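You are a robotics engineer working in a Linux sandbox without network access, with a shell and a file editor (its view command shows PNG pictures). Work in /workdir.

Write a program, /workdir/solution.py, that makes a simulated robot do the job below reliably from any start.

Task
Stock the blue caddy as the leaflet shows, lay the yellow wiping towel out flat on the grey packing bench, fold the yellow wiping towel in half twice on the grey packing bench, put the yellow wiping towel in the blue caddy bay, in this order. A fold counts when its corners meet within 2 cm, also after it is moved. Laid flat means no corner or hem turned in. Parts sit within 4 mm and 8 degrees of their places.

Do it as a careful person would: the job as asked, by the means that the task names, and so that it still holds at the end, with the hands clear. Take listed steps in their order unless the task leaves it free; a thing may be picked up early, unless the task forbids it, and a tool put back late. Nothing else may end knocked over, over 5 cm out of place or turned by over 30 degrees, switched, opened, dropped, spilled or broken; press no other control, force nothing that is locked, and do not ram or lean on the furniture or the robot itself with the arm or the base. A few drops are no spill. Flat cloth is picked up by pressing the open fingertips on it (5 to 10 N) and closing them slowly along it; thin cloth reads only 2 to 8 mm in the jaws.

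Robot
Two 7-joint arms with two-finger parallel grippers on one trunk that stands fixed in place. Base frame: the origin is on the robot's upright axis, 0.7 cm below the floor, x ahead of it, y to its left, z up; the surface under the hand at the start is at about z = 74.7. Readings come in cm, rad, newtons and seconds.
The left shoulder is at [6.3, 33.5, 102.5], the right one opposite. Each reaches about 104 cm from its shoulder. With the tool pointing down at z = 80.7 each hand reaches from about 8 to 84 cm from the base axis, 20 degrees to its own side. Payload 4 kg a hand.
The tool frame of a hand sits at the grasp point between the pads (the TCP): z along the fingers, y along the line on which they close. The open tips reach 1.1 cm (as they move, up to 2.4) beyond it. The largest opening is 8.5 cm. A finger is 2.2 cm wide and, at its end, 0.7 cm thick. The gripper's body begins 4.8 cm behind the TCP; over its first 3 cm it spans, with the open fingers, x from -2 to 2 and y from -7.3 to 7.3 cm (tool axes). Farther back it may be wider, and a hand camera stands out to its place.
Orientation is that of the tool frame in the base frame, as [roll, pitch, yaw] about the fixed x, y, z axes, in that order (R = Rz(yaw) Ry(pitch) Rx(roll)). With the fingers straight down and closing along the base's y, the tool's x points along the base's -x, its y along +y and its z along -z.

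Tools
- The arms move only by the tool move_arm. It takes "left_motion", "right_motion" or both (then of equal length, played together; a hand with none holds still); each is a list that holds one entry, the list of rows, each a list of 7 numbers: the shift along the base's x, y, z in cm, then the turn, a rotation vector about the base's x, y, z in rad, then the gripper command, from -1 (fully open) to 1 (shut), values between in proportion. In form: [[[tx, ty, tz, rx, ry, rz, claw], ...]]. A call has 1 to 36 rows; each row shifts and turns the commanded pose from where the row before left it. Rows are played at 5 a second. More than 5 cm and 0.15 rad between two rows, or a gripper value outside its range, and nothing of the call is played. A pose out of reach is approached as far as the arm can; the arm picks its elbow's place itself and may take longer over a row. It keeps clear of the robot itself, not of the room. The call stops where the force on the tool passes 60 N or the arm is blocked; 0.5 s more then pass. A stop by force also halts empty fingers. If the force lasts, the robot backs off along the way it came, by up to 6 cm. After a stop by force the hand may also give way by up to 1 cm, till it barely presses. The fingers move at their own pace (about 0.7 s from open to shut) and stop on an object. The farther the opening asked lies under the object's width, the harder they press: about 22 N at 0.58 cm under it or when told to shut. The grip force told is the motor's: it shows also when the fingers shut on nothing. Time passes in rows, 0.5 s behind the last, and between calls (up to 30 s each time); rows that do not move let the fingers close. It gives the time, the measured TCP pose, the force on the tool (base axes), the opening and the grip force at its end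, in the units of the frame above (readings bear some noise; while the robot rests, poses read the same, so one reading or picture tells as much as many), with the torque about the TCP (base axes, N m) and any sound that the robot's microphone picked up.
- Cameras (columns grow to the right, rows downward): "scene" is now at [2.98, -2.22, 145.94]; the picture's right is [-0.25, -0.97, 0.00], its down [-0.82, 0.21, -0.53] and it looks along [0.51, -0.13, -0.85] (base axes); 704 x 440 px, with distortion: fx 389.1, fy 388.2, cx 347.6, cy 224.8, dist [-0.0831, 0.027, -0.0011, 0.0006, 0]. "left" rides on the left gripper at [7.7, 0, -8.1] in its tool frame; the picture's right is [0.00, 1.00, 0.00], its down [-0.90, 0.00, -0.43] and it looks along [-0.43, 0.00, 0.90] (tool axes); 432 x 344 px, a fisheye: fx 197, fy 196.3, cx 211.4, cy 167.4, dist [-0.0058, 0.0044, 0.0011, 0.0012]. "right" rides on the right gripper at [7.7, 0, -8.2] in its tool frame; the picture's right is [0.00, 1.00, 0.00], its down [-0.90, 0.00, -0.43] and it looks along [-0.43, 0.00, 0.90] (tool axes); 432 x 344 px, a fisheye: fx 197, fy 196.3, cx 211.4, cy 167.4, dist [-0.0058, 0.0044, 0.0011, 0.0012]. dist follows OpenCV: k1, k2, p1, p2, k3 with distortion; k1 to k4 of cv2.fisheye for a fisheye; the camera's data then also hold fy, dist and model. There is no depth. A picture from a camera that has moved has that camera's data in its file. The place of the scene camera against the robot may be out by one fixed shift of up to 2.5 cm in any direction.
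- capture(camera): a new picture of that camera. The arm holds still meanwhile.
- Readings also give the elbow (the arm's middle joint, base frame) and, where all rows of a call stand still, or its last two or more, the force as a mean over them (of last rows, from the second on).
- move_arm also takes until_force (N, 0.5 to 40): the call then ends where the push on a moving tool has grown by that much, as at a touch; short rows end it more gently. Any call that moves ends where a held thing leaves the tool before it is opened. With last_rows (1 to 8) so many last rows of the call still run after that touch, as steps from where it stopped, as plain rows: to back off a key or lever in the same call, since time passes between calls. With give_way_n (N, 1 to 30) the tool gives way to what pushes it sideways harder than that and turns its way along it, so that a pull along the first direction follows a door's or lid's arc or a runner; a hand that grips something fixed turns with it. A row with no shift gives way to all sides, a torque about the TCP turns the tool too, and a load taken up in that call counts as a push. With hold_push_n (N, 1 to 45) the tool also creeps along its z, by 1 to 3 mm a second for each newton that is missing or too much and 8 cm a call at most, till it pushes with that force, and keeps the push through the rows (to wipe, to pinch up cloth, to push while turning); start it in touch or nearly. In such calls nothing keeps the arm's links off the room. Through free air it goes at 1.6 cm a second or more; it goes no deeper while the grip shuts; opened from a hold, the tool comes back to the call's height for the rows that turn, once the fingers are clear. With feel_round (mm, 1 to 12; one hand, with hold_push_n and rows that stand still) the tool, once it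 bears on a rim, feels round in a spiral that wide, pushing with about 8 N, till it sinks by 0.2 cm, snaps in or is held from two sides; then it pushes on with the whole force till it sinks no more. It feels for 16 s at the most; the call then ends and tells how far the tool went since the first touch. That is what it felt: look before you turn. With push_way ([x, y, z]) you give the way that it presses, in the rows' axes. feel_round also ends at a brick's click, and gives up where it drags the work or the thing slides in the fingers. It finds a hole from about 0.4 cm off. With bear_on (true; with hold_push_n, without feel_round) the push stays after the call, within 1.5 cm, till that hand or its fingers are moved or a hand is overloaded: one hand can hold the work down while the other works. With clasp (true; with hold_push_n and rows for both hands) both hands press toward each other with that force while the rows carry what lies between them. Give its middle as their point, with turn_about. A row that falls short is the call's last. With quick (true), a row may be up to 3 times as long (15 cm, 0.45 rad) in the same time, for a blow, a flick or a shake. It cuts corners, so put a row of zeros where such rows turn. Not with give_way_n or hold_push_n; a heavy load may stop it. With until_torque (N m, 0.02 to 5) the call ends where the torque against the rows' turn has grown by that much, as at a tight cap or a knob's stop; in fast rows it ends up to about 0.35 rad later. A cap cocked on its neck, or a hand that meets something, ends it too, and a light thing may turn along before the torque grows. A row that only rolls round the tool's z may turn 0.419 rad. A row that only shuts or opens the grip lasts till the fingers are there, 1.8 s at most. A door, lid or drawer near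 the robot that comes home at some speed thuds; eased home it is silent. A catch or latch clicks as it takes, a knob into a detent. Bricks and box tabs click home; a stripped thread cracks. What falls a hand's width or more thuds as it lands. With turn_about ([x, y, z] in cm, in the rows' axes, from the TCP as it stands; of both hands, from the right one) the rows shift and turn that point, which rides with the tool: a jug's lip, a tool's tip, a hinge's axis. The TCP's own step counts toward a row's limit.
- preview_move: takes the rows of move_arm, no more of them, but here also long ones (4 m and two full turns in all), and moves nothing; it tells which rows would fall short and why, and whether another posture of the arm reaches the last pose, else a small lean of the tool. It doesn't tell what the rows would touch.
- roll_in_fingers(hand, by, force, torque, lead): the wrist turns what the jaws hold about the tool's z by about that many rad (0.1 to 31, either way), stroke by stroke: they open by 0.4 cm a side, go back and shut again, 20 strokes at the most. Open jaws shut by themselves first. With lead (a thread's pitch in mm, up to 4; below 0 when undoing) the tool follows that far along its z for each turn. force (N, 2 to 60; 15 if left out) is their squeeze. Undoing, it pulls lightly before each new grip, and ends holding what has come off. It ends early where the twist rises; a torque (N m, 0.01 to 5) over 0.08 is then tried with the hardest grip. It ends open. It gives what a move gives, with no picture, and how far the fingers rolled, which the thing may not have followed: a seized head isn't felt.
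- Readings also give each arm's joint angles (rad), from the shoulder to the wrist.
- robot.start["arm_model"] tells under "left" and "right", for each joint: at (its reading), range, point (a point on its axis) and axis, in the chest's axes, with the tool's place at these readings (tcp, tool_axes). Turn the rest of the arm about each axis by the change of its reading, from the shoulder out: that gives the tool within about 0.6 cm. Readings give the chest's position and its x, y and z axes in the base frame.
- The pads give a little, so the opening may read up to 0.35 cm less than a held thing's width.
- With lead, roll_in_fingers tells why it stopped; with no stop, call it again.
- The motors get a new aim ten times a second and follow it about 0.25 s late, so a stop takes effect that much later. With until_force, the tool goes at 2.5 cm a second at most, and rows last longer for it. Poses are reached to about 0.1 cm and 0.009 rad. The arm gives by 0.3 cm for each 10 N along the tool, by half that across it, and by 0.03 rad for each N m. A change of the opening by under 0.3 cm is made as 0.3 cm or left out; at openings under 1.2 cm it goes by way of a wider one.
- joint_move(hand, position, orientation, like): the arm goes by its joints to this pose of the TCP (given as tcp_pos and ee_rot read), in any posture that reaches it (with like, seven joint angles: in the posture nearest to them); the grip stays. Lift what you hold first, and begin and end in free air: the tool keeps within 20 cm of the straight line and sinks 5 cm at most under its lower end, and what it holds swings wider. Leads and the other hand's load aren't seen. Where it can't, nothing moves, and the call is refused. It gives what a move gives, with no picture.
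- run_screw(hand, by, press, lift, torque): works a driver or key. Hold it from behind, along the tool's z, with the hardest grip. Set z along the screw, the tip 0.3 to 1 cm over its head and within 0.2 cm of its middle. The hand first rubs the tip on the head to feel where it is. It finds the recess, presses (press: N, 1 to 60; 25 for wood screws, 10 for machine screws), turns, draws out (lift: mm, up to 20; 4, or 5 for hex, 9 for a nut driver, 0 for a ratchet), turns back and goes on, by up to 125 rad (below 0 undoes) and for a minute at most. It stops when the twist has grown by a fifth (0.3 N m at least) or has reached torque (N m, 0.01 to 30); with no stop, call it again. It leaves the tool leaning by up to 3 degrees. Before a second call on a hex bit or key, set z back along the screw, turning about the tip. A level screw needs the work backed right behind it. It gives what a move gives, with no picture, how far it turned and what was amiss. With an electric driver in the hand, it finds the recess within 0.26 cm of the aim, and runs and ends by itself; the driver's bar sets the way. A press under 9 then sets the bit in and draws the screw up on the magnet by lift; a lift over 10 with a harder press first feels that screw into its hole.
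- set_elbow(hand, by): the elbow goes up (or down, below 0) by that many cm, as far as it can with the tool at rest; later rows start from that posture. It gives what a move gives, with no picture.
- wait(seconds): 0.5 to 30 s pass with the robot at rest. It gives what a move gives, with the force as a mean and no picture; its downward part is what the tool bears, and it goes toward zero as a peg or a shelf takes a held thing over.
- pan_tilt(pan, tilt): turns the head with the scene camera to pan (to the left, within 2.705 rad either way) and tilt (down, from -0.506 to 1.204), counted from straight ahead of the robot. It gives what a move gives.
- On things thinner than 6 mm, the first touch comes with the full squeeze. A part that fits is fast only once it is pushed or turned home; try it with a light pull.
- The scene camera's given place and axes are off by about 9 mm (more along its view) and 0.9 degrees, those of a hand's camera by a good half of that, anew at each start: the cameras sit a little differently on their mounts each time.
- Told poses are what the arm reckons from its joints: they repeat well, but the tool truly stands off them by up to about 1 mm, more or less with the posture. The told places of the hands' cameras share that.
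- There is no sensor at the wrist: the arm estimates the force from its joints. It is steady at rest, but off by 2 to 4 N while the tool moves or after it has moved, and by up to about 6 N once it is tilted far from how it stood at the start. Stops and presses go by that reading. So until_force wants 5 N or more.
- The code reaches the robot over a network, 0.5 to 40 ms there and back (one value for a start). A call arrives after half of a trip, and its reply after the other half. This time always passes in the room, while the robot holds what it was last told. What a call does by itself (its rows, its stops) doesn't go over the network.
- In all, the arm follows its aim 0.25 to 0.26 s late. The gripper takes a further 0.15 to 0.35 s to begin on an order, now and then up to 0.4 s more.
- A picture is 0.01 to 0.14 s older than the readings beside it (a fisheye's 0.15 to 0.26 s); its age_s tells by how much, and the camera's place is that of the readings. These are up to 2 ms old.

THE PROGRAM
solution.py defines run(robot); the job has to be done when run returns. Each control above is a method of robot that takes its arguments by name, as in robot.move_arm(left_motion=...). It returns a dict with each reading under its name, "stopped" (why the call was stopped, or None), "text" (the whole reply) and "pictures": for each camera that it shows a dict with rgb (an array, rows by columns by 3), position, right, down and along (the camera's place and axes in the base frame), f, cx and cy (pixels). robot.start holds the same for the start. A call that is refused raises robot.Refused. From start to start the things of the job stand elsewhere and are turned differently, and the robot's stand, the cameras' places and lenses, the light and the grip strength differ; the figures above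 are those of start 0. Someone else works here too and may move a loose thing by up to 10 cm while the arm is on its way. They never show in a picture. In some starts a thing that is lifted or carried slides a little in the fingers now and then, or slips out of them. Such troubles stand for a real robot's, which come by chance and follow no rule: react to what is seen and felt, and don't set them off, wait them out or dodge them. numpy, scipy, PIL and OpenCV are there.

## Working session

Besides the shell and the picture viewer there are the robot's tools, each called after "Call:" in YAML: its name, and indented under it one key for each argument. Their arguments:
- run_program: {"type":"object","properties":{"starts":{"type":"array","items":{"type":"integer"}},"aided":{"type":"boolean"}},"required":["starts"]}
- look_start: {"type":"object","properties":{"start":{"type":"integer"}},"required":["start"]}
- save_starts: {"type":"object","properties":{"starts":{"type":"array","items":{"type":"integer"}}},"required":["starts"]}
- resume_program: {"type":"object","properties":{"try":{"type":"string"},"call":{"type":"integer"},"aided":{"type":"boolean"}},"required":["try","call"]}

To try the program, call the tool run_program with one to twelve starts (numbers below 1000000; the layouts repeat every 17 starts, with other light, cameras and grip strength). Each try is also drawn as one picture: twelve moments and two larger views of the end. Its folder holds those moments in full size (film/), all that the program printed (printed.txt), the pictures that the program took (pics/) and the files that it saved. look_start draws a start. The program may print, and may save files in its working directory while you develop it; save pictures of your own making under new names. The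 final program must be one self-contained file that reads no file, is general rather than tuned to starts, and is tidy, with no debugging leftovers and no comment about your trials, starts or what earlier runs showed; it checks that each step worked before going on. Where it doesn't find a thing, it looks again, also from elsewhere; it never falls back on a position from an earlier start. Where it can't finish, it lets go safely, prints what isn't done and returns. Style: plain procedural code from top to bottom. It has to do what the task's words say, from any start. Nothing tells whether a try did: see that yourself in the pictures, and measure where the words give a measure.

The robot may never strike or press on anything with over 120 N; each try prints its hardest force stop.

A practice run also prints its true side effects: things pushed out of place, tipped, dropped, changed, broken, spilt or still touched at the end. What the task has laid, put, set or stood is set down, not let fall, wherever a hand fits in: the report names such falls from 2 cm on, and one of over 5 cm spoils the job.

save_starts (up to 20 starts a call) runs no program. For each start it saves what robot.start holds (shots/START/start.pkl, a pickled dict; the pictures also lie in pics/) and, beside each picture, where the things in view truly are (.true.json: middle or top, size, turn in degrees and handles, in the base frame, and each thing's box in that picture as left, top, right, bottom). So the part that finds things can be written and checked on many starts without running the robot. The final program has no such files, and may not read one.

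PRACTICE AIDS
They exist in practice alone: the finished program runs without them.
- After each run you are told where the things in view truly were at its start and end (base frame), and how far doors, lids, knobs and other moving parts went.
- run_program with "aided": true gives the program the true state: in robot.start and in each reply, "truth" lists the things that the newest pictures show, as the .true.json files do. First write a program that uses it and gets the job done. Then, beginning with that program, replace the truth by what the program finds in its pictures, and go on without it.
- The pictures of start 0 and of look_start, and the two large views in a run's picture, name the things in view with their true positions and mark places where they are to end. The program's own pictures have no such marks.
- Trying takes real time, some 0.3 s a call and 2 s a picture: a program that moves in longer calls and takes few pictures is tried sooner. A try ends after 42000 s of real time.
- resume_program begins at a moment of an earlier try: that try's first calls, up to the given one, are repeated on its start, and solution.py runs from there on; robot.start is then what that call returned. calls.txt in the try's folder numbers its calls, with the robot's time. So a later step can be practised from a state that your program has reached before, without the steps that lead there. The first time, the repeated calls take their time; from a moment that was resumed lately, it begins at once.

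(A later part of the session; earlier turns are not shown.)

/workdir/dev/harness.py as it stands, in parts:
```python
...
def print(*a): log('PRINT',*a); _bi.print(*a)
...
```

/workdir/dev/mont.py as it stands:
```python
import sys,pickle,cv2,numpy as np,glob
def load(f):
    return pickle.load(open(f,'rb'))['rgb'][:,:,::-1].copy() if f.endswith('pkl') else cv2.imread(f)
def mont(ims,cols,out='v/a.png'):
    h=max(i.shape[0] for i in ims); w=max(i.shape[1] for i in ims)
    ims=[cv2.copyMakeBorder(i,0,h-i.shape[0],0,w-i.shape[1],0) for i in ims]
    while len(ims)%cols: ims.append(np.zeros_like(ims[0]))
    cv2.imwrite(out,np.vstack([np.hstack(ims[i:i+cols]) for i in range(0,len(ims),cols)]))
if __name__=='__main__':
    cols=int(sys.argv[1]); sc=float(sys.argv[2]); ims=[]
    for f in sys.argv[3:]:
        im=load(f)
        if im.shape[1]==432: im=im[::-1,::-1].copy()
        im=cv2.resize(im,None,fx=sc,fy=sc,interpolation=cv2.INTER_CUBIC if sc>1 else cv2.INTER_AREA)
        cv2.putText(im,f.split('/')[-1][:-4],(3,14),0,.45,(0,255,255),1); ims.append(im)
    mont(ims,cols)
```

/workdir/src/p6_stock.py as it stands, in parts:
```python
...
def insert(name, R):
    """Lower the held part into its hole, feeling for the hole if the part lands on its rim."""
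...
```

Call:
run_program:
  starts: [151,152,153,154,155,156,157,158,159,160,161,162]

```text
start 151: the program ran to its end; ended at 906 s after 407 calls; force stops 0; side effects: none; picture: runs/066_start151/film.png
truly, at the start (base frame, cm): soda wash bottle middle [85.2, 36.8, 79.6], turned -5.0 degrees; top-up water bottle middle [67.6, 31.8, 81.1], turned -98.0 degrees; terminal grease tub middle [60.7, 40.4, 77.1], turned -98.0 degrees; bulb hydrometer middle [59.7, 32.8, 81.6], turned -98.0 degrees; spare fuse tube middle [42.2, 47.7, 77.2], turned 99.0 degrees; plus post adapter middle [80.2, 39.4, 76.3], turned 145.0 degrees; minus post adapter middle [38.2, 40.3, 76.3], turned 12.0 degrees; terminal brush middle [37.7, 33.4, 78.2], turned -98.0 degrees; yellow wiping towel middle [50.9, -10.1, 75.8], its own corners [[48.7, -13.6, 74.2], [41.0, -7.5, 74.2], [48.6, -1.1, 76.1], [58.2, -23.0, 74.2]], 30% lying open; grey packing bench top [68.2, -23.6, 73.9], turned -98.0 degrees; blue caddy bay top [48.5, 16.5, 74.4], turned -98.0 degrees; supplies stand middle [56.2, 37.1, 74.8], turned -98.0 degrees; blue call-out caddy middle [53.9, 15.8, 75.7], turned -98.0 degrees; blue work t-shirt middle [47.2, -42.3, 78.0], its own corners (two of the hem, then the upper outer ends) [[53.3, -29.5, 74.0], [49.0, -42.6, 74.0], [40.7, -32.8, 74.1], [55.9, -36.5, 74.0]], the middle of its top edge [44.5, -56.0, 74.8], 13% lying open
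truly, at the end (base frame, cm): soda wash bottle middle [66.6, 11.4, 80.1], turned 10.0 degrees; top-up water bottle middle [67.9, 21.5, 81.1], turned -98.0 degrees; terminal grease tub middle [65.8, 6.2, 77.1], turned -107.0 degrees; bulb hydrometer middle [67.3, 16.4, 81.6], turned -98.0 degrees; spare fuse tube middle [60.4, 6.9, 77.7], turned 54.0 degrees; plus post adapter middle [62.3, 22.2, 76.8], turned 131.0 degrees; minus post adapter middle [61.7, 17.5, 76.8], turned -18.0 degrees; terminal brush middle [61.0, 12.1, 78.7], turned -98.0 degrees; yellow wiping towel middle [48.0, 17.0, 75.6], its own corners [[53.5, 7.7, 74.7], [54.0, 7.3, 75.3], [54.2, 7.0, 75.9], [53.6, 8.2, 76.4]], 26% lying open; grey packing bench top [68.2, -23.6, 73.9], turned -98.0 degrees; blue caddy bay top [48.5, 16.5, 74.4], turned -98.0 degrees; blue work t-shirt middle [47.2, -42.3, 78.0], its own corners (two of the hem, then the upper outer ends) [[53.2, -29.5, 74.0], [49.0, -42.6, 74.0], [40.7, -32.8, 74.1], [55.9, -36.5, 74.0]], the middle of its top edge [44.5, -56.0, 74.8], 13% lying open; supplies stand middle [56.2, 37.1, 74.8], turned -98.0 degrees; blue call-out caddy middle [53.9, 15.8, 75.7], turned -98.0 degrees
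The caddy is stocked, and the towel lies folded in its bay.

start 152: the program ran to its end; ended at 1625 s after 690 calls; force stops 0; side effects: none; picture: runs/066_start152/film.png
truly, at the start (base frame, cm): soda wash bottle middle [81.4, 35.7, 79.5], turned -110.0 degrees; top-up water bottle middle [61.7, 39.7, 81.0], turned -89.0 degrees; terminal grease tub middle [53.6, 47.2, 76.9], turned -89.0 degrees; bulb hydrometer middle [53.7, 39.6, 81.4], turned -89.0 degrees; spare fuse tube middle [31.7, 38.8, 77.1], turned 103.0 degrees; plus post adapter middle [45.7, 39.5, 76.6], turned -89.0 degrees; minus post adapter middle [35.4, 51.6, 76.1], turned 9.0 degrees; terminal brush middle [62.2, 46.8, 78.5], turned 139.0 degrees; yellow wiping towel middle [51.3, -4.2, 75.6], its own corners [[49.7, -8.0, 74.0], [41.2, -3.1, 74.0], [47.7, 4.4, 76.0], [60.5, -15.9, 74.0]], 30% lying open; grey packing bench top [70.4, -15.1, 73.7], turned -89.0 degrees; blue caddy bay top [45.0, 21.8, 74.2], turned -89.0 degrees; supplies stand middle [49.7, 43.3, 74.7], turned -89.0 degrees; blue call-out caddy middle [50.5, 21.8, 75.5], turned -89.0 degrees; blue work t-shirt middle [52.3, -36.6, 77.8], its own corners (two of the hem, then the upper outer ends) [[56.5, -23.0, 73.9], [54.2, -36.6, 73.9], [44.6, -28.1, 74.0], [60.1, -29.6, 73.8]], the middle of its top edge [51.7, -50.6, 74.6], 13% lying open
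truly, at the end (base frame, cm): soda wash bottle middle [63.7, 19.3, 80.0], turned -65.0 degrees; top-up water bottle middle [63.6, 29.5, 81.0], turned -88.0 degrees; terminal grease tub middle [63.8, 14.0, 76.9], turned -91.0 degrees; bulb hydrometer middle [63.7, 24.3, 81.4], turned -90.0 degrees; spare fuse tube middle [58.3, 14.0, 77.6], turned 103.0 degrees; plus post adapter middle [58.0, 29.4, 76.6], turned -89.0 degrees; minus post adapter middle [58.1, 24.4, 76.6], turned -51.0 degrees; terminal brush middle [58.2, 19.1, 78.5], turned 139.0 degrees; yellow wiping towel middle [44.5, 22.3, 75.4], its own corners [[51.4, 14.0, 74.5], [51.5, 14.1, 76.3], [51.8, 13.2, 75.7], [51.6, 13.7, 75.1]], 26% lying open; grey packing bench top [70.4, -15.1, 73.7], turned -89.0 degrees; blue caddy bay top [45.0, 21.7, 74.2], turned -89.0 degrees; blue work t-shirt middle [52.3, -36.6, 77.8], its own corners (two of the hem, then the upper outer ends) [[56.1, -22.7, 73.9], [54.2, -36.6, 73.9], [44.5, -28.1, 73.8], [60.1, -29.6, 73.8]], the middle of its top edge [51.7, -50.6, 74.6], 13% lying open; supplies stand middle [49.7, 43.3, 74.7], turned -89.0 degrees; blue call-out caddy middle [50.5, 21.8, 75.5], turned -89.0 degrees
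towel: the left hand did not get the towel; looking again
towel: its second fold is not even; beginning anew
The caddy is stocked, and the towel lies folded in its bay.

start 153: the program ran to its end; ended at 892 s after 416 calls; force stops 0; side effects: none; picture: runs/066_start153/film.png
truly, at the start (base frame, cm): soda wash bottle middle [64.7, 42.7, 79.9], turned -95.0 degrees; top-up water bottle middle [63.9, 35.1, 80.9], turned -95.0 degrees; terminal grease tub middle [56.7, 43.4, 76.8], turned -95.0 degrees; bulb hydrometer middle [34.7, 41.7, 80.8], turned 45.0 degrees; spare fuse tube middle [71.1, 35.2, 77.0], turned 46.0 degrees; plus post adapter middle [72.3, 40.0, 76.0], turned 159.0 degrees; minus post adapter middle [34.4, 47.9, 76.0], turned 95.0 degrees; terminal brush middle [77.8, 42.0, 77.9], turned -149.0 degrees; yellow wiping towel middle [48.9, -7.4, 75.5], its own corners [[46.9, -11.0, 73.9], [39.0, -5.2, 73.9], [46.3, 1.5, 75.9], [56.8, -20.0, 73.9]], 30% lying open; grey packing bench top [66.8, -20.2, 73.6], turned -95.0 degrees; blue caddy bay top [45.4, 19.1, 74.1], turned -95.0 degrees; blue call-out caddy middle [50.9, 18.6, 75.4], turned -95.0 degrees; supplies stand middle [52.4, 40.0, 74.6], turned -95.0 degrees; blue work t-shirt middle [46.6, -39.7, 77.7], its own corners (two of the hem, then the upper outer ends) [[52.2, -26.7, 73.8], [48.4, -39.9, 73.8], [39.7, -30.5, 73.9], [55.0, -33.5, 73.7]], the middle of its top edge [44.4, -53.5, 74.5], 13% lying open
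truly, at the end (base frame, cm): soda wash bottle middle [63.7, 14.7, 79.9], turned -95.0 degrees; top-up water bottle middle [64.7, 25.0, 80.9], turned -95.0 degrees; terminal grease tub middle [63.4, 9.4, 76.8], turned -96.0 degrees; bulb hydrometer middle [64.2, 19.6, 81.3], turned 45.0 degrees; spare fuse tube middle [57.7, 10.0, 77.5], turned 47.0 degrees; plus post adapter middle [59.1, 25.4, 76.5], turned 99.0 degrees; minus post adapter middle [58.7, 20.4, 76.5], turned 35.0 degrees; terminal brush middle [58.2, 15.2, 78.4], turned -148.0 degrees; yellow wiping towel middle [45.5, 19.0, 75.3], its own corners [[52.0, 10.9, 74.4], [52.4, 10.0, 75.0], [52.6, 9.7, 75.6], [52.1, 10.6, 76.2]], 27% lying open; grey packing bench top [66.8, -20.2, 73.6], turned -95.0 degrees; blue caddy bay top [45.4, 19.1, 74.1], turned -95.0 degrees; blue work t-shirt middle [46.5, -39.7, 77.7], its own corners (two of the hem, then the upper outer ends) [[51.9, -26.6, 73.8], [48.4, -39.9, 73.8], [39.7, -30.5, 73.8], [55.0, -33.5, 73.7]], the middle of its top edge [44.4, -53.5, 74.5], 13% lying open; supplies stand middle [52.4, 40.0, 74.6], turned -95.0 degrees; blue call-out caddy middle [50.9, 18.6, 75.4], turned -95.0 degrees
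The caddy is stocked, and the towel lies folded in its bay.

start 154: the program ran to its end; ended at 879 s after 411 calls; force stops 0; side effects: none; picture: runs/066_start154/film.png
truly, at the start (base frame, cm): soda wash bottle middle [75.7, 31.9, 79.5], turned -1.0 degrees; top-up water bottle middle [59.7, 31.7, 81.0], turned -95.0 degrees; terminal grease tub middle [68.9, 35.6, 76.5], turned -80.0 degrees; bulb hydrometer middle [51.7, 32.3, 81.5], turned -95.0 degrees; spare fuse tube middle [31.2, 40.6, 77.1], turned 42.0 degrees; plus post adapter middle [43.8, 33.0, 76.7], turned -95.0 degrees; minus post adapter middle [59.3, 39.2, 76.7], turned 116.0 degrees; terminal brush middle [28.6, 31.9, 78.1], turned 28.0 degrees; yellow wiping towel middle [45.1, -10.9, 75.7], its own corners [[43.1, -14.6, 74.1], [35.1, -8.9, 74.1], [42.4, -2.1, 76.0], [53.1, -23.5, 74.1]], 30% lying open; grey packing bench top [63.1, -23.7, 73.8], turned -95.0 degrees; blue caddy bay top [41.3, 15.4, 74.3], turned -95.0 degrees; supplies stand middle [48.1, 36.5, 74.7], turned -95.0 degrees; blue call-out caddy middle [46.8, 15.0, 75.6], turned -95.0 degrees; blue work t-shirt middle [43.0, -43.3, 77.9], its own corners (two of the hem, then the upper outer ends) [[48.5, -30.2, 74.0], [44.8, -43.5, 73.9], [36.1, -34.2, 74.1], [51.4, -37.1, 73.9]], the middle of its top edge [41.0, -57.2, 74.7], 13% lying open
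truly, at the end (base frame, cm): soda wash bottle middle [59.8, 11.2, 80.0], turned 14.0 degrees; top-up water bottle middle [60.6, 21.4, 81.0], turned -95.0 degrees; terminal grease tub middle [59.3, 5.9, 77.0], turned -79.0 degrees; bulb hydrometer middle [60.1, 16.1, 81.5], turned -95.0 degrees; spare fuse tube middle [53.8, 6.5, 77.6], turned 72.0 degrees; plus post adapter middle [54.9, 21.9, 76.7], turned -95.0 degrees; minus post adapter middle [54.6, 17.0, 76.7], turned 116.0 degrees; terminal brush middle [54.1, 11.6, 78.6], turned -46.0 degrees; yellow wiping towel middle [41.0, 16.1, 75.5], its own corners [[47.3, 7.2, 74.6], [47.6, 6.7, 75.2], [47.3, 6.5, 75.7], [47.2, 7.4, 76.3]], 26% lying open; grey packing bench top [63.1, -23.7, 73.8], turned -95.0 degrees; blue caddy bay top [41.3, 15.4, 74.3], turned -95.0 degrees; blue work t-shirt middle [43.0, -43.3, 77.9], its own corners (two of the hem, then the upper outer ends) [[49.8, -30.6, 74.0], [44.8, -43.5, 73.9], [36.1, -34.2, 74.1], [51.4, -37.1, 73.9]], the middle of its top edge [41.0, -57.2, 74.7], 13% lying open; supplies stand middle [48.1, 36.5, 74.7], turned -95.0 degrees; blue call-out caddy middle [46.8, 15.0, 75.6], turned -95.0 degrees
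The caddy is stocked, and the towel lies folded in its bay.

start 155: the program ran to its end; ended at 906 s after 405 calls; force stops 0; side effects: none; picture: runs/066_start155/film.png
truly, at the start (base frame, cm): soda wash bottle middle [63.8, 44.8, 80.4], turned -100.0 degrees; top-up water bottle middle [83.6, 45.8, 80.9], turned -147.0 degrees; terminal grease tub middle [56.0, 52.6, 77.4], turned -88.0 degrees; bulb hydrometer middle [82.7, 53.9, 81.4], turned -138.0 degrees; spare fuse tube middle [34.0, 48.8, 77.5], turned 151.0 degrees; plus post adapter middle [48.2, 44.7, 77.1], turned -88.0 degrees; minus post adapter middle [33.1, 55.6, 76.6], turned 107.0 degrees; terminal brush middle [40.2, 44.5, 79.0], turned -88.0 degrees; yellow wiping towel middle [54.6, 1.2, 76.1], its own corners [[53.0, -2.7, 74.5], [44.5, 2.1, 74.5], [50.9, 9.7, 76.4], [64.0, -10.4, 74.5]], 30% lying open; grey packing bench top [73.9, -9.3, 74.2], turned -88.0 degrees; blue caddy bay top [47.8, 27.0, 74.7], turned -88.0 degrees; supplies stand middle [52.1, 48.6, 75.1], turned -88.0 degrees; blue work t-shirt middle [56.2, -31.2, 78.3], its own corners (two of the hem, then the upper outer ends) [[60.2, -17.5, 74.3], [58.0, -31.2, 74.3], [48.3, -22.9, 74.4], [63.8, -24.0, 74.3]], the middle of its top edge [55.8, -45.2, 75.1], 13% lying open; blue call-out caddy middle [53.3, 27.2, 76.0], turned -88.0 degrees
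truly, at the end (base frame, cm): soda wash bottle middle [66.5, 25.0, 80.4], turned -86.0 degrees; top-up water bottle middle [66.3, 35.2, 81.4], turned 168.0 degrees; terminal grease tub middle [66.7, 19.6, 77.4], turned -92.0 degrees; bulb hydrometer middle [66.4, 29.7, 81.9], turned -138.0 degrees; spare fuse tube middle [61.2, 19.5, 78.0], turned 150.0 degrees; plus post adapter middle [60.7, 34.9, 77.1], turned -88.0 degrees; minus post adapter middle [60.8, 30.0, 77.1], turned 77.0 degrees; terminal brush middle [61.0, 24.7, 79.0], turned -88.0 degrees; yellow wiping towel middle [47.5, 27.3, 75.9], its own corners [[55.4, 20.0, 75.0], [56.2, 19.7, 75.5], [55.9, 19.0, 76.1], [55.7, 20.0, 76.8]], 25% lying open; grey packing bench top [73.9, -9.3, 74.2], turned -88.0 degrees; blue caddy bay top [47.8, 27.0, 74.7], turned -88.0 degrees; supplies stand middle [52.1, 48.6, 75.1], turned -88.0 degrees; blue call-out caddy middle [53.3, 27.2, 76.0], turned -88.0 degrees; blue work t-shirt middle [56.2, -31.2, 78.3], its own corners (two of the hem, then the upper outer ends) [[60.9, -17.6, 74.4], [58.0, -31.2, 74.3], [48.3, -22.9, 74.4], [63.8, -24.0, 74.3]], the middle of its top edge [55.8, -45.2, 75.1], 13% lying open
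The caddy is stocked, and the towel lies folded in its bay.

start 156: the program ran to its end; ended at 957 s after 438 calls; force stops 0; side effects: none; picture: runs/066_start156/film.png
truly, at the start (base frame, cm): soda wash bottle middle [68.1, 30.7, 80.1], turned -103.0 degrees; top-up water bottle middle [66.4, 23.3, 81.1], turned -103.0 degrees; terminal grease tub middle [60.3, 32.5, 77.1], turned -103.0 degrees; bulb hydrometer middle [84.1, 19.1, 81.1], turned -19.0 degrees; spare fuse tube middle [52.4, 34.2, 77.7], turned -103.0 degrees; plus post adapter middle [38.4, 35.1, 76.3], turned 122.0 degrees; minus post adapter middle [66.2, 36.5, 76.3], turned -153.0 degrees; terminal brush middle [43.0, 28.6, 78.7], turned -103.0 degrees; yellow wiping towel middle [46.0, -16.9, 75.8], its own corners [[43.5, -20.2, 74.2], [36.4, -13.5, 74.2], [44.5, -7.8, 76.1], [52.2, -30.5, 74.2]], 30% lying open; grey packing bench top [62.1, -32.0, 73.9], turned -103.0 degrees; blue caddy bay top [45.9, 9.8, 74.4], turned -103.0 degrees; supplies stand middle [55.5, 29.6, 74.8], turned -103.0 degrees; blue call-out caddy middle [51.3, 8.6, 75.7], turned -103.0 degrees; blue work t-shirt middle [39.5, -48.7, 78.0], its own corners (two of the hem, then the upper outer ends) [[46.7, -36.5, 74.1], [41.2, -49.1, 74.0], [33.9, -38.7, 74.1], [48.7, -43.7, 74.0]], the middle of its top edge [35.6, -62.1, 74.8], 13% lying open
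truly, at the end (base frame, cm): soda wash bottle middle [63.8, 4.3, 80.1], turned -102.0 degrees; top-up water bottle middle [65.7, 14.2, 81.1], turned -101.0 degrees; terminal grease tub middle [62.7, -1.0, 77.1], turned -90.0 degrees; bulb hydrometer middle [64.7, 8.9, 81.6], turned -19.0 degrees; spare fuse tube middle [57.2, 0.3, 77.7], turned -101.0 degrees; plus post adapter middle [60.3, 15.4, 76.8], turned 123.0 degrees; minus post adapter middle [59.2, 10.6, 76.8], turned 163.0 degrees; terminal brush middle [58.1, 5.4, 78.7], turned -100.0 degrees; yellow wiping towel middle [45.8, 10.5, 75.6], its own corners [[51.1, 1.0, 74.7], [51.4, 0.5, 75.3], [51.4, 0.1, 75.8], [51.3, 1.5, 76.5]], 26% lying open; grey packing bench top [62.1, -32.0, 73.9], turned -103.0 degrees; blue caddy bay top [45.9, 10.6, 74.4], turned -101.0 degrees; supplies stand middle [55.5, 29.3, 74.8], turned -102.0 degrees; blue call-out caddy middle [51.3, 9.5, 75.7], turned -101.0 degrees; blue work t-shirt middle [39.5, -48.7, 78.0], its own corners (two of the hem, then the upper outer ends) [[46.6, -36.5, 74.1], [41.2, -49.1, 74.0], [33.9, -38.6, 74.1], [48.7, -43.7, 74.0]], the middle of its top edge [35.6, -62.1, 74.8], 13% lying open
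The caddy is stocked, and the towel lies folded in its bay.

start 157: the program ran to its end; ended at 1151 s after 519 calls; force stops 0; side effects: none; picture: runs/066_start157/film.png
truly, at the start (base frame, cm): soda wash bottle middle [62.4, 48.5, 81.0], turned -87.0 degrees; top-up water bottle middle [62.8, 40.9, 82.0], turned -87.0 degrees; terminal grease tub middle [54.4, 48.0, 77.9], turned -87.0 degrees; bulb hydrometer middle [54.8, 40.4, 82.4], turned -87.0 degrees; spare fuse tube middle [46.4, 47.6, 78.6], turned -87.0 degrees; plus post adapter middle [73.7, 35.5, 77.1], turned 34.0 degrees; minus post adapter middle [31.5, 40.0, 77.1], turned 2.0 degrees; terminal brush middle [38.8, 39.5, 79.5], turned -87.0 degrees; yellow wiping towel middle [54.7, -3.1, 76.6], its own corners [[53.2, -7.1, 75.0], [44.5, -2.6, 75.0], [50.6, 5.2, 76.9], [64.5, -14.3, 75.0]], 30% lying open; grey packing bench top [74.4, -12.9, 74.7], turned -86.0 degrees; blue caddy bay top [46.8, 22.4, 75.2], turned -86.0 degrees; supplies stand middle [50.6, 44.0, 75.7], turned -87.0 degrees; blue work t-shirt middle [57.6, -35.5, 78.8], its own corners (two of the hem, then the upper outer ends) [[61.0, -21.6, 74.9], [59.5, -35.4, 74.8], [49.4, -27.5, 75.0], [65.0, -28.0, 74.8]], the middle of its top edge [57.8, -49.4, 75.6], 13% lying open; blue call-out caddy middle [52.3, 22.8, 76.5], turned -86.0 degrees
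truly, at the end (base frame, cm): soda wash bottle middle [65.5, 21.0, 81.0], turned -87.0 degrees; top-up water bottle middle [64.9, 31.2, 82.0], turned -87.0 degrees; terminal grease tub middle [66.0, 15.7, 77.9], turned -91.0 degrees; bulb hydrometer middle [65.2, 25.9, 82.4], turned -87.0 degrees; spare fuse tube middle [60.4, 15.3, 78.6], turned -87.0 degrees; plus post adapter middle [59.2, 30.8, 77.6], turned 34.0 degrees; minus post adapter middle [59.7, 25.9, 77.6], turned -117.0 degrees; terminal brush middle [60.1, 20.5, 79.5], turned -87.0 degrees; yellow wiping towel middle [46.5, 22.5, 76.4], its own corners [[53.7, 14.9, 75.5], [54.1, 14.2, 76.0], [54.1, 13.2, 76.7], [54.2, 14.2, 77.3]], 26% lying open; grey packing bench top [74.4, -12.9, 74.7], turned -86.0 degrees; blue caddy bay top [46.8, 22.3, 75.2], turned -86.0 degrees; supplies stand middle [50.6, 44.0, 75.7], turned -87.0 degrees; blue work t-shirt middle [57.6, -35.4, 78.8], its own corners (two of the hem, then the upper outer ends) [[58.9, -21.2, 74.9], [59.5, -35.4, 74.8], [49.4, -27.5, 74.9], [65.0, -28.0, 74.8]], the middle of its top edge [57.8, -49.4, 75.6], 13% lying open; blue call-out caddy middle [52.3, 22.7, 76.5], turned -86.0 degrees
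The caddy is stocked, and the towel lies folded in its bay.

start 158: the program ran to its end; ended at 911 s after 408 calls; force stops 0; side effects: none; picture: runs/066_start158/film.png
truly, at the start (base frame, cm): soda wash bottle middle [75.1, 48.1, 79.5], turned -31.0 degrees; top-up water bottle middle [63.2, 50.7, 81.0], turned -77.0 degrees; terminal grease tub middle [53.7, 56.3, 77.0], turned -77.0 degrees; bulb hydrometer middle [70.4, 63.5, 81.0], turned 100.0 degrees; spare fuse tube middle [34.7, 43.6, 77.1], turned -173.0 degrees; plus post adapter middle [47.6, 47.1, 76.7], turned -77.0 degrees; minus post adapter middle [38.1, 52.7, 76.7], turned -77.0 degrees; terminal brush middle [32.7, 51.7, 78.1], turned -46.0 degrees; yellow wiping towel middle [62.3, 5.6, 75.7], its own corners [[61.5, 1.5, 74.1], [52.2, 4.5, 74.1], [57.0, 13.2, 76.0], [73.8, -3.9, 74.1]], 30% lying open; grey packing bench top [83.3, -1.0, 73.8], turned -77.0 degrees; blue caddy bay top [50.6, 29.6, 74.3], turned -77.0 degrees; supplies stand middle [50.6, 51.7, 74.7], turned -77.0 degrees; blue work t-shirt middle [70.2, -25.9, 77.9], its own corners (two of the hem, then the upper outer ends) [[71.4, -11.7, 73.9], [72.0, -25.5, 73.9], [60.8, -19.3, 74.0], [76.3, -17.4, 73.9]], the middle of its top edge [72.5, -39.7, 74.7], 13% lying open; blue call-out caddy middle [56.0, 30.8, 75.6], turned -77.0 degrees
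truly, at the end (base frame, cm): soda wash bottle middle [69.4, 31.1, 80.0], turned 29.0 degrees; top-up water bottle middle [67.1, 41.1, 81.0], turned -77.0 degrees; terminal grease tub middle [70.6, 26.0, 77.0], turned -86.0 degrees; bulb hydrometer middle [68.3, 35.9, 81.5], turned 101.0 degrees; spare fuse tube middle [65.1, 24.9, 77.6], turned -177.0 degrees; plus post adapter middle [61.6, 39.9, 76.7], turned -77.0 degrees; minus post adapter middle [62.9, 35.1, 76.7], turned -167.0 degrees; terminal brush middle [64.0, 29.9, 78.6], turned -61.0 degrees; yellow wiping towel middle [50.5, 30.3, 75.5], its own corners [[59.3, 24.3, 74.6], [60.0, 24.2, 75.1], [60.7, 24.2, 75.7], [60.1, 25.2, 76.4]], 26% lying open; grey packing bench top [83.3, -1.0, 73.8], turned -77.0 degrees; blue caddy bay top [50.6, 29.6, 74.3], turned -77.0 degrees; supplies stand middle [50.6, 51.7, 74.7], turned -77.0 degrees; blue call-out caddy middle [55.9, 30.8, 75.6], turned -77.0 degrees; blue work t-shirt middle [70.2, -25.9, 77.9], its own corners (two of the hem, then the upper outer ends) [[71.1, -11.8, 73.9], [72.0, -25.5, 73.9], [60.8, -19.3, 73.9], [76.3, -17.4, 73.9]], the middle of its top edge [72.5, -39.7, 74.7], 13% lying open
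The caddy is stocked, and the towel lies folded in its bay.

start 159: the program ran to its end; ended at 995 s after 452 calls; force stops 0; side effects: none; picture: runs/066_start159/film.png
truly, at the start (base frame, cm): soda wash bottle middle [54.9, 60.2, 80.3], turned -82.0 degrees; top-up water bottle middle [56.0, 52.7, 81.3], turned -82.0 degrees; terminal grease tub middle [73.5, 63.9, 76.8], turned -81.0 degrees; bulb hydrometer middle [47.4, 60.3, 81.8], turned -15.0 degrees; spare fuse tube middle [69.9, 46.6, 77.4], turned -4.0 degrees; plus post adapter middle [40.1, 50.4, 77.0], turned -82.0 degrees; minus post adapter middle [25.4, 52.8, 76.5], turned 109.0 degrees; terminal brush middle [26.8, 45.8, 78.4], turned 154.0 degrees; yellow wiping towel middle [51.2, 7.9, 76.0], its own corners [[50.0, 3.8, 74.4], [41.0, 7.7, 74.4], [46.6, 15.9, 76.3], [61.8, -2.6, 74.4]], 30% lying open; grey packing bench top [71.6, -0.5, 74.1], turned -82.0 degrees; blue caddy bay top [41.7, 32.8, 74.6], turned -82.0 degrees; blue call-out caddy middle [47.0, 33.5, 75.9], turned -82.0 degrees; supplies stand middle [43.5, 54.7, 75.0], turned -82.0 degrees
truly, at the end (base frame, cm): soda wash bottle middle [60.5, 32.8, 80.3], turned -82.0 degrees; top-up water bottle middle [59.0, 42.9, 81.3], turned -82.0 degrees; terminal grease tub middle [61.2, 27.5, 77.3], turned -83.0 degrees; bulb hydrometer middle [59.8, 37.5, 81.8], turned -15.0 degrees; spare fuse tube middle [55.7, 26.8, 77.9], turned -4.0 degrees; plus post adapter middle [53.6, 42.1, 77.0], turned -81.0 degrees; minus post adapter middle [54.3, 37.1, 77.0], turned 34.0 degrees; terminal brush middle [54.9, 31.9, 78.9], turned 154.0 degrees; yellow wiping towel middle [41.8, 33.1, 75.7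], its own corners [[50.9, 26.8, 75.4], [50.9, 25.5, 76.5], [50.4, 26.5, 76.7], [50.3, 26.7, 74.9]], 27% lying open; grey packing bench top [71.6, -0.5, 74.1], turned -82.0 degrees; blue caddy bay top [41.7, 32.8, 74.6], turned -82.0 degrees; supplies stand middle [43.5, 54.7, 75.0], turned -82.0 degrees; blue call-out caddy middle [47.1, 33.5, 75.9], turned -82.0 degrees; blue work t-shirt middle [56.3, -24.2, 78.2], its own corners (two of the hem, then the upper outer ends) [[58.6, -9.9, 74.3], [58.1, -24.0, 74.2], [47.5, -16.8, 74.2], [63.1, -16.2, 74.2]], the middle of its top edge [57.4, -38.1, 75.0], 13% lying open
The caddy is stocked, and the towel lies folded in its bay.

start 160: the program ran to its end; ended at 925 s after 427 calls; force stops 0; side effects: none; picture: runs/066_start160/film.png
truly, at the start (base frame, cm): soda wash bottle middle [60.0, 38.9, 80.9], turned -93.0 degrees; top-up water bottle middle [59.6, 31.3, 81.9], turned -93.0 degrees; terminal grease tub middle [76.1, 28.0, 77.4], turned -142.0 degrees; bulb hydrometer middle [52.5, 40.4, 82.4], turned -109.0 degrees; spare fuse tube middle [30.1, 39.0, 78.0], turned 70.0 degrees; plus post adapter middle [48.0, 44.7, 77.1], turned 176.0 degrees; minus post adapter middle [37.6, 44.8, 77.1], turned 48.0 degrees; terminal brush middle [35.6, 32.7, 79.5], turned -93.0 degrees; yellow wiping towel middle [46.1, -11.7, 76.6], its own corners [[44.2, -15.4, 75.0], [36.1, -9.9, 75.0], [43.2, -2.9, 76.9], [54.5, -24.0, 75.0]], 30% lying open; grey packing bench top [64.5, -23.9, 74.7], turned -93.0 degrees; blue caddy bay top [41.7, 14.6, 75.2], turned -93.0 degrees; supplies stand middle [47.8, 35.8, 75.6], turned -93.0 degrees; blue call-out caddy middle [47.1, 14.3, 76.5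], turned -93.0 degrees; blue work t-shirt middle [44.9, -44.1, 78.8], its own corners (two of the hem, then the upper outer ends) [[50.0, -30.8, 74.8], [46.7, -44.3, 74.8], [37.8, -35.1, 74.9], [53.1, -37.6, 74.8]], the middle of its top edge [43.3, -58.0, 75.6], 13% lying open
truly, at the end (base frame, cm): soda wash bottle middle [60.1, 10.9, 80.9], turned -93.0 degrees; top-up water bottle middle [60.7, 21.1, 81.9], turned -93.0 degrees; terminal grease tub middle [60.0, 5.5, 77.9], turned -149.0 degrees; bulb hydrometer middle [60.5, 15.9, 82.4], turned -108.0 degrees; spare fuse tube middle [54.2, 6.0, 78.5], turned 70.0 degrees; plus post adapter middle [55.1, 21.5, 77.6], turned 116.0 degrees; minus post adapter middle [54.9, 16.6, 77.6], turned -12.0 degrees; terminal brush middle [54.6, 11.1, 79.5], turned -93.0 degrees; yellow wiping towel middle [41.4, 15.2, 76.4], its own corners [[48.1, 6.5, 75.5], [48.5, 6.0, 76.1], [48.4, 5.8, 76.7], [48.1, 7.0, 77.2]], 26% lying open; grey packing bench top [64.5, -23.9, 74.7], turned -93.0 degrees; blue caddy bay top [41.7, 14.6, 75.2], turned -93.0 degrees; blue work t-shirt middle [44.9, -44.1, 78.8], its own corners (two of the hem, then the upper outer ends) [[50.1, -30.8, 74.8], [46.7, -44.3, 74.8], [37.7, -35.1, 74.9], [53.1, -37.6, 74.8]], the middle of its top edge [43.3, -58.0, 75.6], 13% lying open; supplies stand middle [47.8, 35.8, 75.6], turned -93.0 degrees; blue call-out caddy middle [47.1, 14.3, 76.5], turned -93.0 degrees
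The caddy is stocked, and the towel lies folded in its bay.

start 161: the program ran to its end; ended at 1180 s after 515 calls; force stops 0; side effects: none; picture: runs/066_start161/film.png
truly, at the start (base frame, cm): soda wash bottle middle [53.9, 48.1, 79.7], turned -86.0 degrees; top-up water bottle middle [54.4, 40.5, 80.7], turned -86.0 degrees; terminal grease tub middle [71.0, 45.3, 76.2], turned 164.0 degrees; bulb hydrometer middle [45.9, 46.3, 81.2], turned -62.0 degrees; spare fuse tube middle [45.7, 52.5, 76.8], turned -132.0 degrees; plus post adapter middle [25.9, 35.0, 75.9], turned -1.0 degrees; minus post adapter middle [62.7, 45.2, 75.9], turned -85.0 degrees; terminal brush middle [24.4, 46.8, 77.8], turned 51.0 degrees; yellow wiping towel middle [46.2, -3.8, 75.4], its own corners [[44.8, -7.7, 73.8], [36.1, -3.2, 73.8], [42.2, 4.6, 75.7], [56.0, -15.0, 73.8]], 30% lying open; grey packing bench top [65.9, -13.7, 73.5], turned -86.0 degrees; blue caddy bay top [38.6, 21.8, 74.0], turned -86.0 degrees; supplies stand middle [42.2, 43.6, 74.4], turned -86.0 degrees; blue call-out caddy middle [44.1, 22.1, 75.3], turned -86.0 degrees
truly, at the end (base frame, cm): soda wash bottle middle [57.4, 20.4, 79.7], turned -87.0 degrees; top-up water bottle middle [56.9, 30.5, 80.7], turned -86.0 degrees; terminal grease tub middle [57.9, 15.0, 76.7], turned 170.0 degrees; bulb hydrometer middle [57.0, 25.3, 81.2], turned -62.0 degrees; spare fuse tube middle [52.1, 14.6, 77.3], turned 168.0 degrees; plus post adapter middle [51.1, 30.2, 76.4], turned -122.0 degrees; minus post adapter middle [51.4, 25.1, 76.4], turned -86.0 degrees; terminal brush middle [51.9, 20.0, 78.3], turned -39.0 degrees; yellow wiping towel middle [39.1, 22.1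, 75.1], its own corners [[47.7, 15.8, 76.0], [47.0, 14.8, 74.3], [47.6, 14.6, 74.8], [47.9, 14.1, 75.8]], 27% lying open; grey packing bench top [65.9, -13.7, 73.5], turned -86.0 degrees; blue caddy bay top [38.6, 21.8, 74.0], turned -86.0 degrees; blue work t-shirt middle [48.9, -36.1, 77.6], its own corners (two of the hem, then the upper outer ends) [[52.5, -22.3, 73.6], [50.7, -36.1, 73.6], [40.7, -28.1, 73.7], [56.3, -28.7, 73.6]], the middle of its top edge [49.0, -50.1, 74.4], 13% lying open; supplies stand middle [42.2, 43.6, 74.4], turned -86.0 degrees; blue call-out caddy middle [44.1, 22.1, 75.3], turned -86.0 degrees
towel: the fingers lost their hold; looking again
The caddy is stocked, and the towel lies folded in its bay.

start 162: the program ran to its end; ended at 1019 s after 447 calls; force stops 0; side effects: none; picture: runs/066_start162/film.png
truly, at the start (base frame, cm): soda wash bottle middle [87.8, 36.8, 79.6], turned -174.0 degrees; top-up water bottle middle [66.5, 43.9, 81.1], turned -90.0 degrees; terminal grease tub middle [58.4, 51.5, 77.0], turned -90.0 degrees; bulb hydrometer middle [83.3, 42.9, 81.0], turned 78.0 degrees; spare fuse tube middle [37.0, 56.0, 77.2], turned 176.0 degrees; plus post adapter middle [50.5, 43.8, 76.7], turned -90.0 degrees; minus post adapter middle [57.0, 56.6, 76.2], turned -132.0 degrees; terminal brush middle [36.0, 43.6, 78.1], turned 118.0 degrees; yellow wiping towel middle [55.8, 0.2, 75.8], its own corners [[54.1, -3.7, 74.1], [45.7, 1.3, 74.1], [52.3, 8.7, 76.1], [64.9, -11.6, 74.1]], 30% lying open; grey packing bench top [74.9, -10.8, 73.8], turned -90.0 degrees; blue caddy bay top [49.6, 26.1, 74.3], turned -90.0 degrees; supplies stand middle [54.4, 47.6, 74.8], turned -90.0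 degrees; blue call-out caddy middle [55.1, 26.1, 75.6], turned -90.0 degrees
truly, at the end (base frame, cm): soda wash bottle middle [68.4, 23.6, 80.1], turned -154.0 degrees; top-up water bottle middle [68.2, 33.8, 81.1], turned -90.0 degrees; terminal grease tub middle [68.4, 18.2, 77.0], turned -92.0 degrees; bulb hydrometer middle [68.2, 28.4, 81.5], turned 82.0 degrees; spare fuse tube middle [62.7, 18.4, 77.7], turned 130.0 degrees; plus post adapter middle [62.5, 33.8, 76.7], turned -89.0 degrees; minus post adapter middle [62.6, 28.8, 76.7], turned -177.0 degrees; terminal brush middle [62.6, 23.5, 78.6], turned 119.0 degrees; yellow wiping towel middle [49.3, 26.5, 75.5], its own corners [[56.1, 18.1, 74.6], [56.5, 17.8, 75.3], [56.8, 17.5, 75.8], [56.0, 17.7, 76.5]], 26% lying open; grey packing bench top [74.9, -10.8, 73.8], turned -90.0 degrees; blue caddy bay top [49.7, 26.1, 74.3], turned -90.0 degrees; supplies stand middle [54.4, 47.6, 74.8], turned -90.0 degrees; blue call-out caddy middle [55.1, 26.1, 75.6], turned -90.0 degrees; blue work t-shirt middle [56.6, -32.3, 77.9], its own corners (two of the hem, then the upper outer ends) [[58.1, -18.7, 75.1], [58.5, -32.3, 74.0], [49.0, -23.8, 74.0], [64.5, -25.3, 73.9]], the middle of its top edge [55.9, -46.2, 74.7], 13% lying open
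The caddy is stocked, and the towel lies folded in its bay.
```

```bash
cd /workdir; cp solution.py dev/solution_066.py; ls runs/066_start156 | head -20; cat > dev/gap.py <<'E'
import numpy as np,sys,json
for l in sys.stdin:
    n,c=l.split(' ',1); c=np.array(json.loads(c)); c=c[np.argsort(c[:,2])]; d=c[:,None]-c
    print(n,'xy %.1f'%np.linalg.norm(d[...,:2],axis=-1).max(),'3d %.1f'%np.linalg.norm(d,axis=-1).max(),'from mean 3d %.1f'%np.linalg.norm(c-c.mean(0),axis=-1).max())
E
python3 dev/gap.py <<'E'
151 [[53.5, 7.7, 74.7], [54.0, 7.3, 75.3], [54.2, 7.0, 75.9], [53.6, 8.2, 76.4]]
152 [[51.4, 14.0, 74.5], [51.5, 14.1, 76.3], [51.8, 13.2, 75.7], [51.6, 13.7, 75.1]]
153 [[52.0, 10.9, 74.4], [52.4, 10.0, 75.0], [52.6, 9.7, 75.6], [52.1, 10.6, 76.2]]
154 [[47.3, 7.2, 74.6], [47.6, 6.7, 75.2], [47.3, 6.5, 75.7], [47.2, 7.4, 76.3]]
155 [[55.4, 20.0, 75.0], [56.2, 19.7, 75.5], [55.9, 19.0, 76.1], [55.7, 20.0, 76.8]]
156 [[51.1, 1.0, 74.7], [51.4, 0.5, 75.3], [51.4, 0.1, 75.8], [51.3, 1.5, 76.5]]
157 [[53.7, 14.9, 75.5], [54.1, 14.2, 76.0], [54.1, 13.2, 76.7], [54.2, 14.2, 77.3]]
158 [[59.3, 24.3, 74.6], [60.0, 24.2, 75.1], [60.7, 24.2, 75.7], [60.1, 25.2, 76.4]]
159 [[50.9, 26.8, 75.4], [50.9, 25.5, 76.5], [50.4, 26.5, 76.7], [50.3, 26.7, 74.9]]
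160 [[48.1, 6.5, 75.5], [48.5, 6.0, 76.1], [48.4, 5.8, 76.7], [48.1, 7.0, 77.2]]
161 [[47.7, 15.8, 76.0], [47.0, 14.8, 74.3], [47.6, 14.6, 74.8], [47.9, 14.1, 75.8]]
162 [[56.1, 18.1, 74.6], [56.5, 17.8, 75.3], [56.8, 17.5, 75.8], [56.0, 17.7, 76.5]]
E
```

```text
calls.txt
film
film.png
pics
printed.txt
solution.py
151 xy 1.3 3d 1.8 from mean 3d 1.1
152 xy 0.9 3d 1.8 from mean 3d 1.0
153 xy 1.3 3d 1.8 from mean 3d 1.1
154 xy 0.9 3d 1.7 from mean 3d 1.0
155 xy 1.1 3d 1.8 from mean 3d 1.0
156 xy 1.4 3d 1.9 from mean 3d 1.2
157 xy 1.7 3d 2.1 from mean 3d 1.2
158 xy 1.4 3d 2.2 from mean 3d 1.2
159 xy 1.3 3d 2.1 from mean 3d 1.1
160 xy 1.2 3d 1.8 from mean 3d 1.1
161 xy 1.7 3d 2.1 from mean 3d 1.3
162 xy 0.9 3d 1.9 from mean 3d 1.0
```

View /workdir/runs/066_start156/film.png

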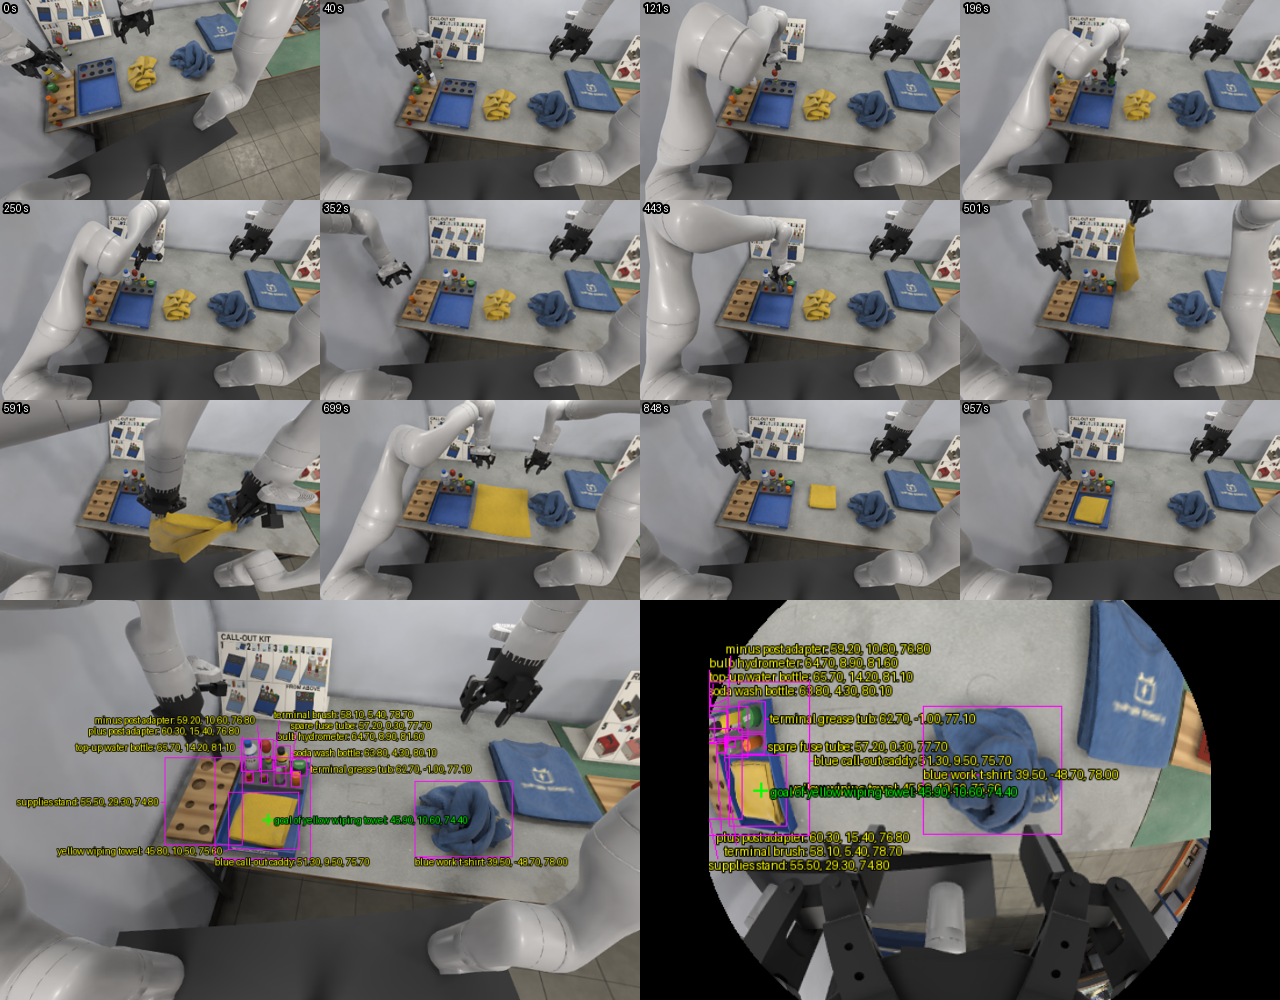

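```bash
cd /workdir; ls runs/066_start156/film | head -30 | tr '\n' ' '; ls runs/066_start156/pics | tail -4; head -5 runs/066_start156/calls.txt | cut -c1-200; python3 - <<'E'
import sys,glob,cv2,numpy as np
sys.path.insert(0,'/workdir/dev')
from mont import mont
ims=[]
for s in range(151,163):
    f=sorted(glob.glob(f'/workdir/runs/066_start{s}/pics/*left.png')+glob.glob(f'/workdir/runs/066_start{s}/pics/*left.jpg'))[-1]
    im=cv2.imread(f)[20:270,70:360].copy(); cv2.putText(im,str(s),(3,14),0,.5,(0,0,255),1); ims.append(im)
mont(ims,6)
E
```

```text
00_0s.png 01_40s.png 02_121s.png 03_196s.png 04_250s.png 05_352s.png 06_443s.png 07_501s.png 08_591s.png 09_699s.png 10_848s.png 11_957s.png 470_scene.json
470_scene.png
473_left.json
473_left.png
1 0.1 s capture
2 8.0 s joint_move
3 9.5 s move_arm
4 11.1 s set_elbow
5 16.8 s move_arm
```

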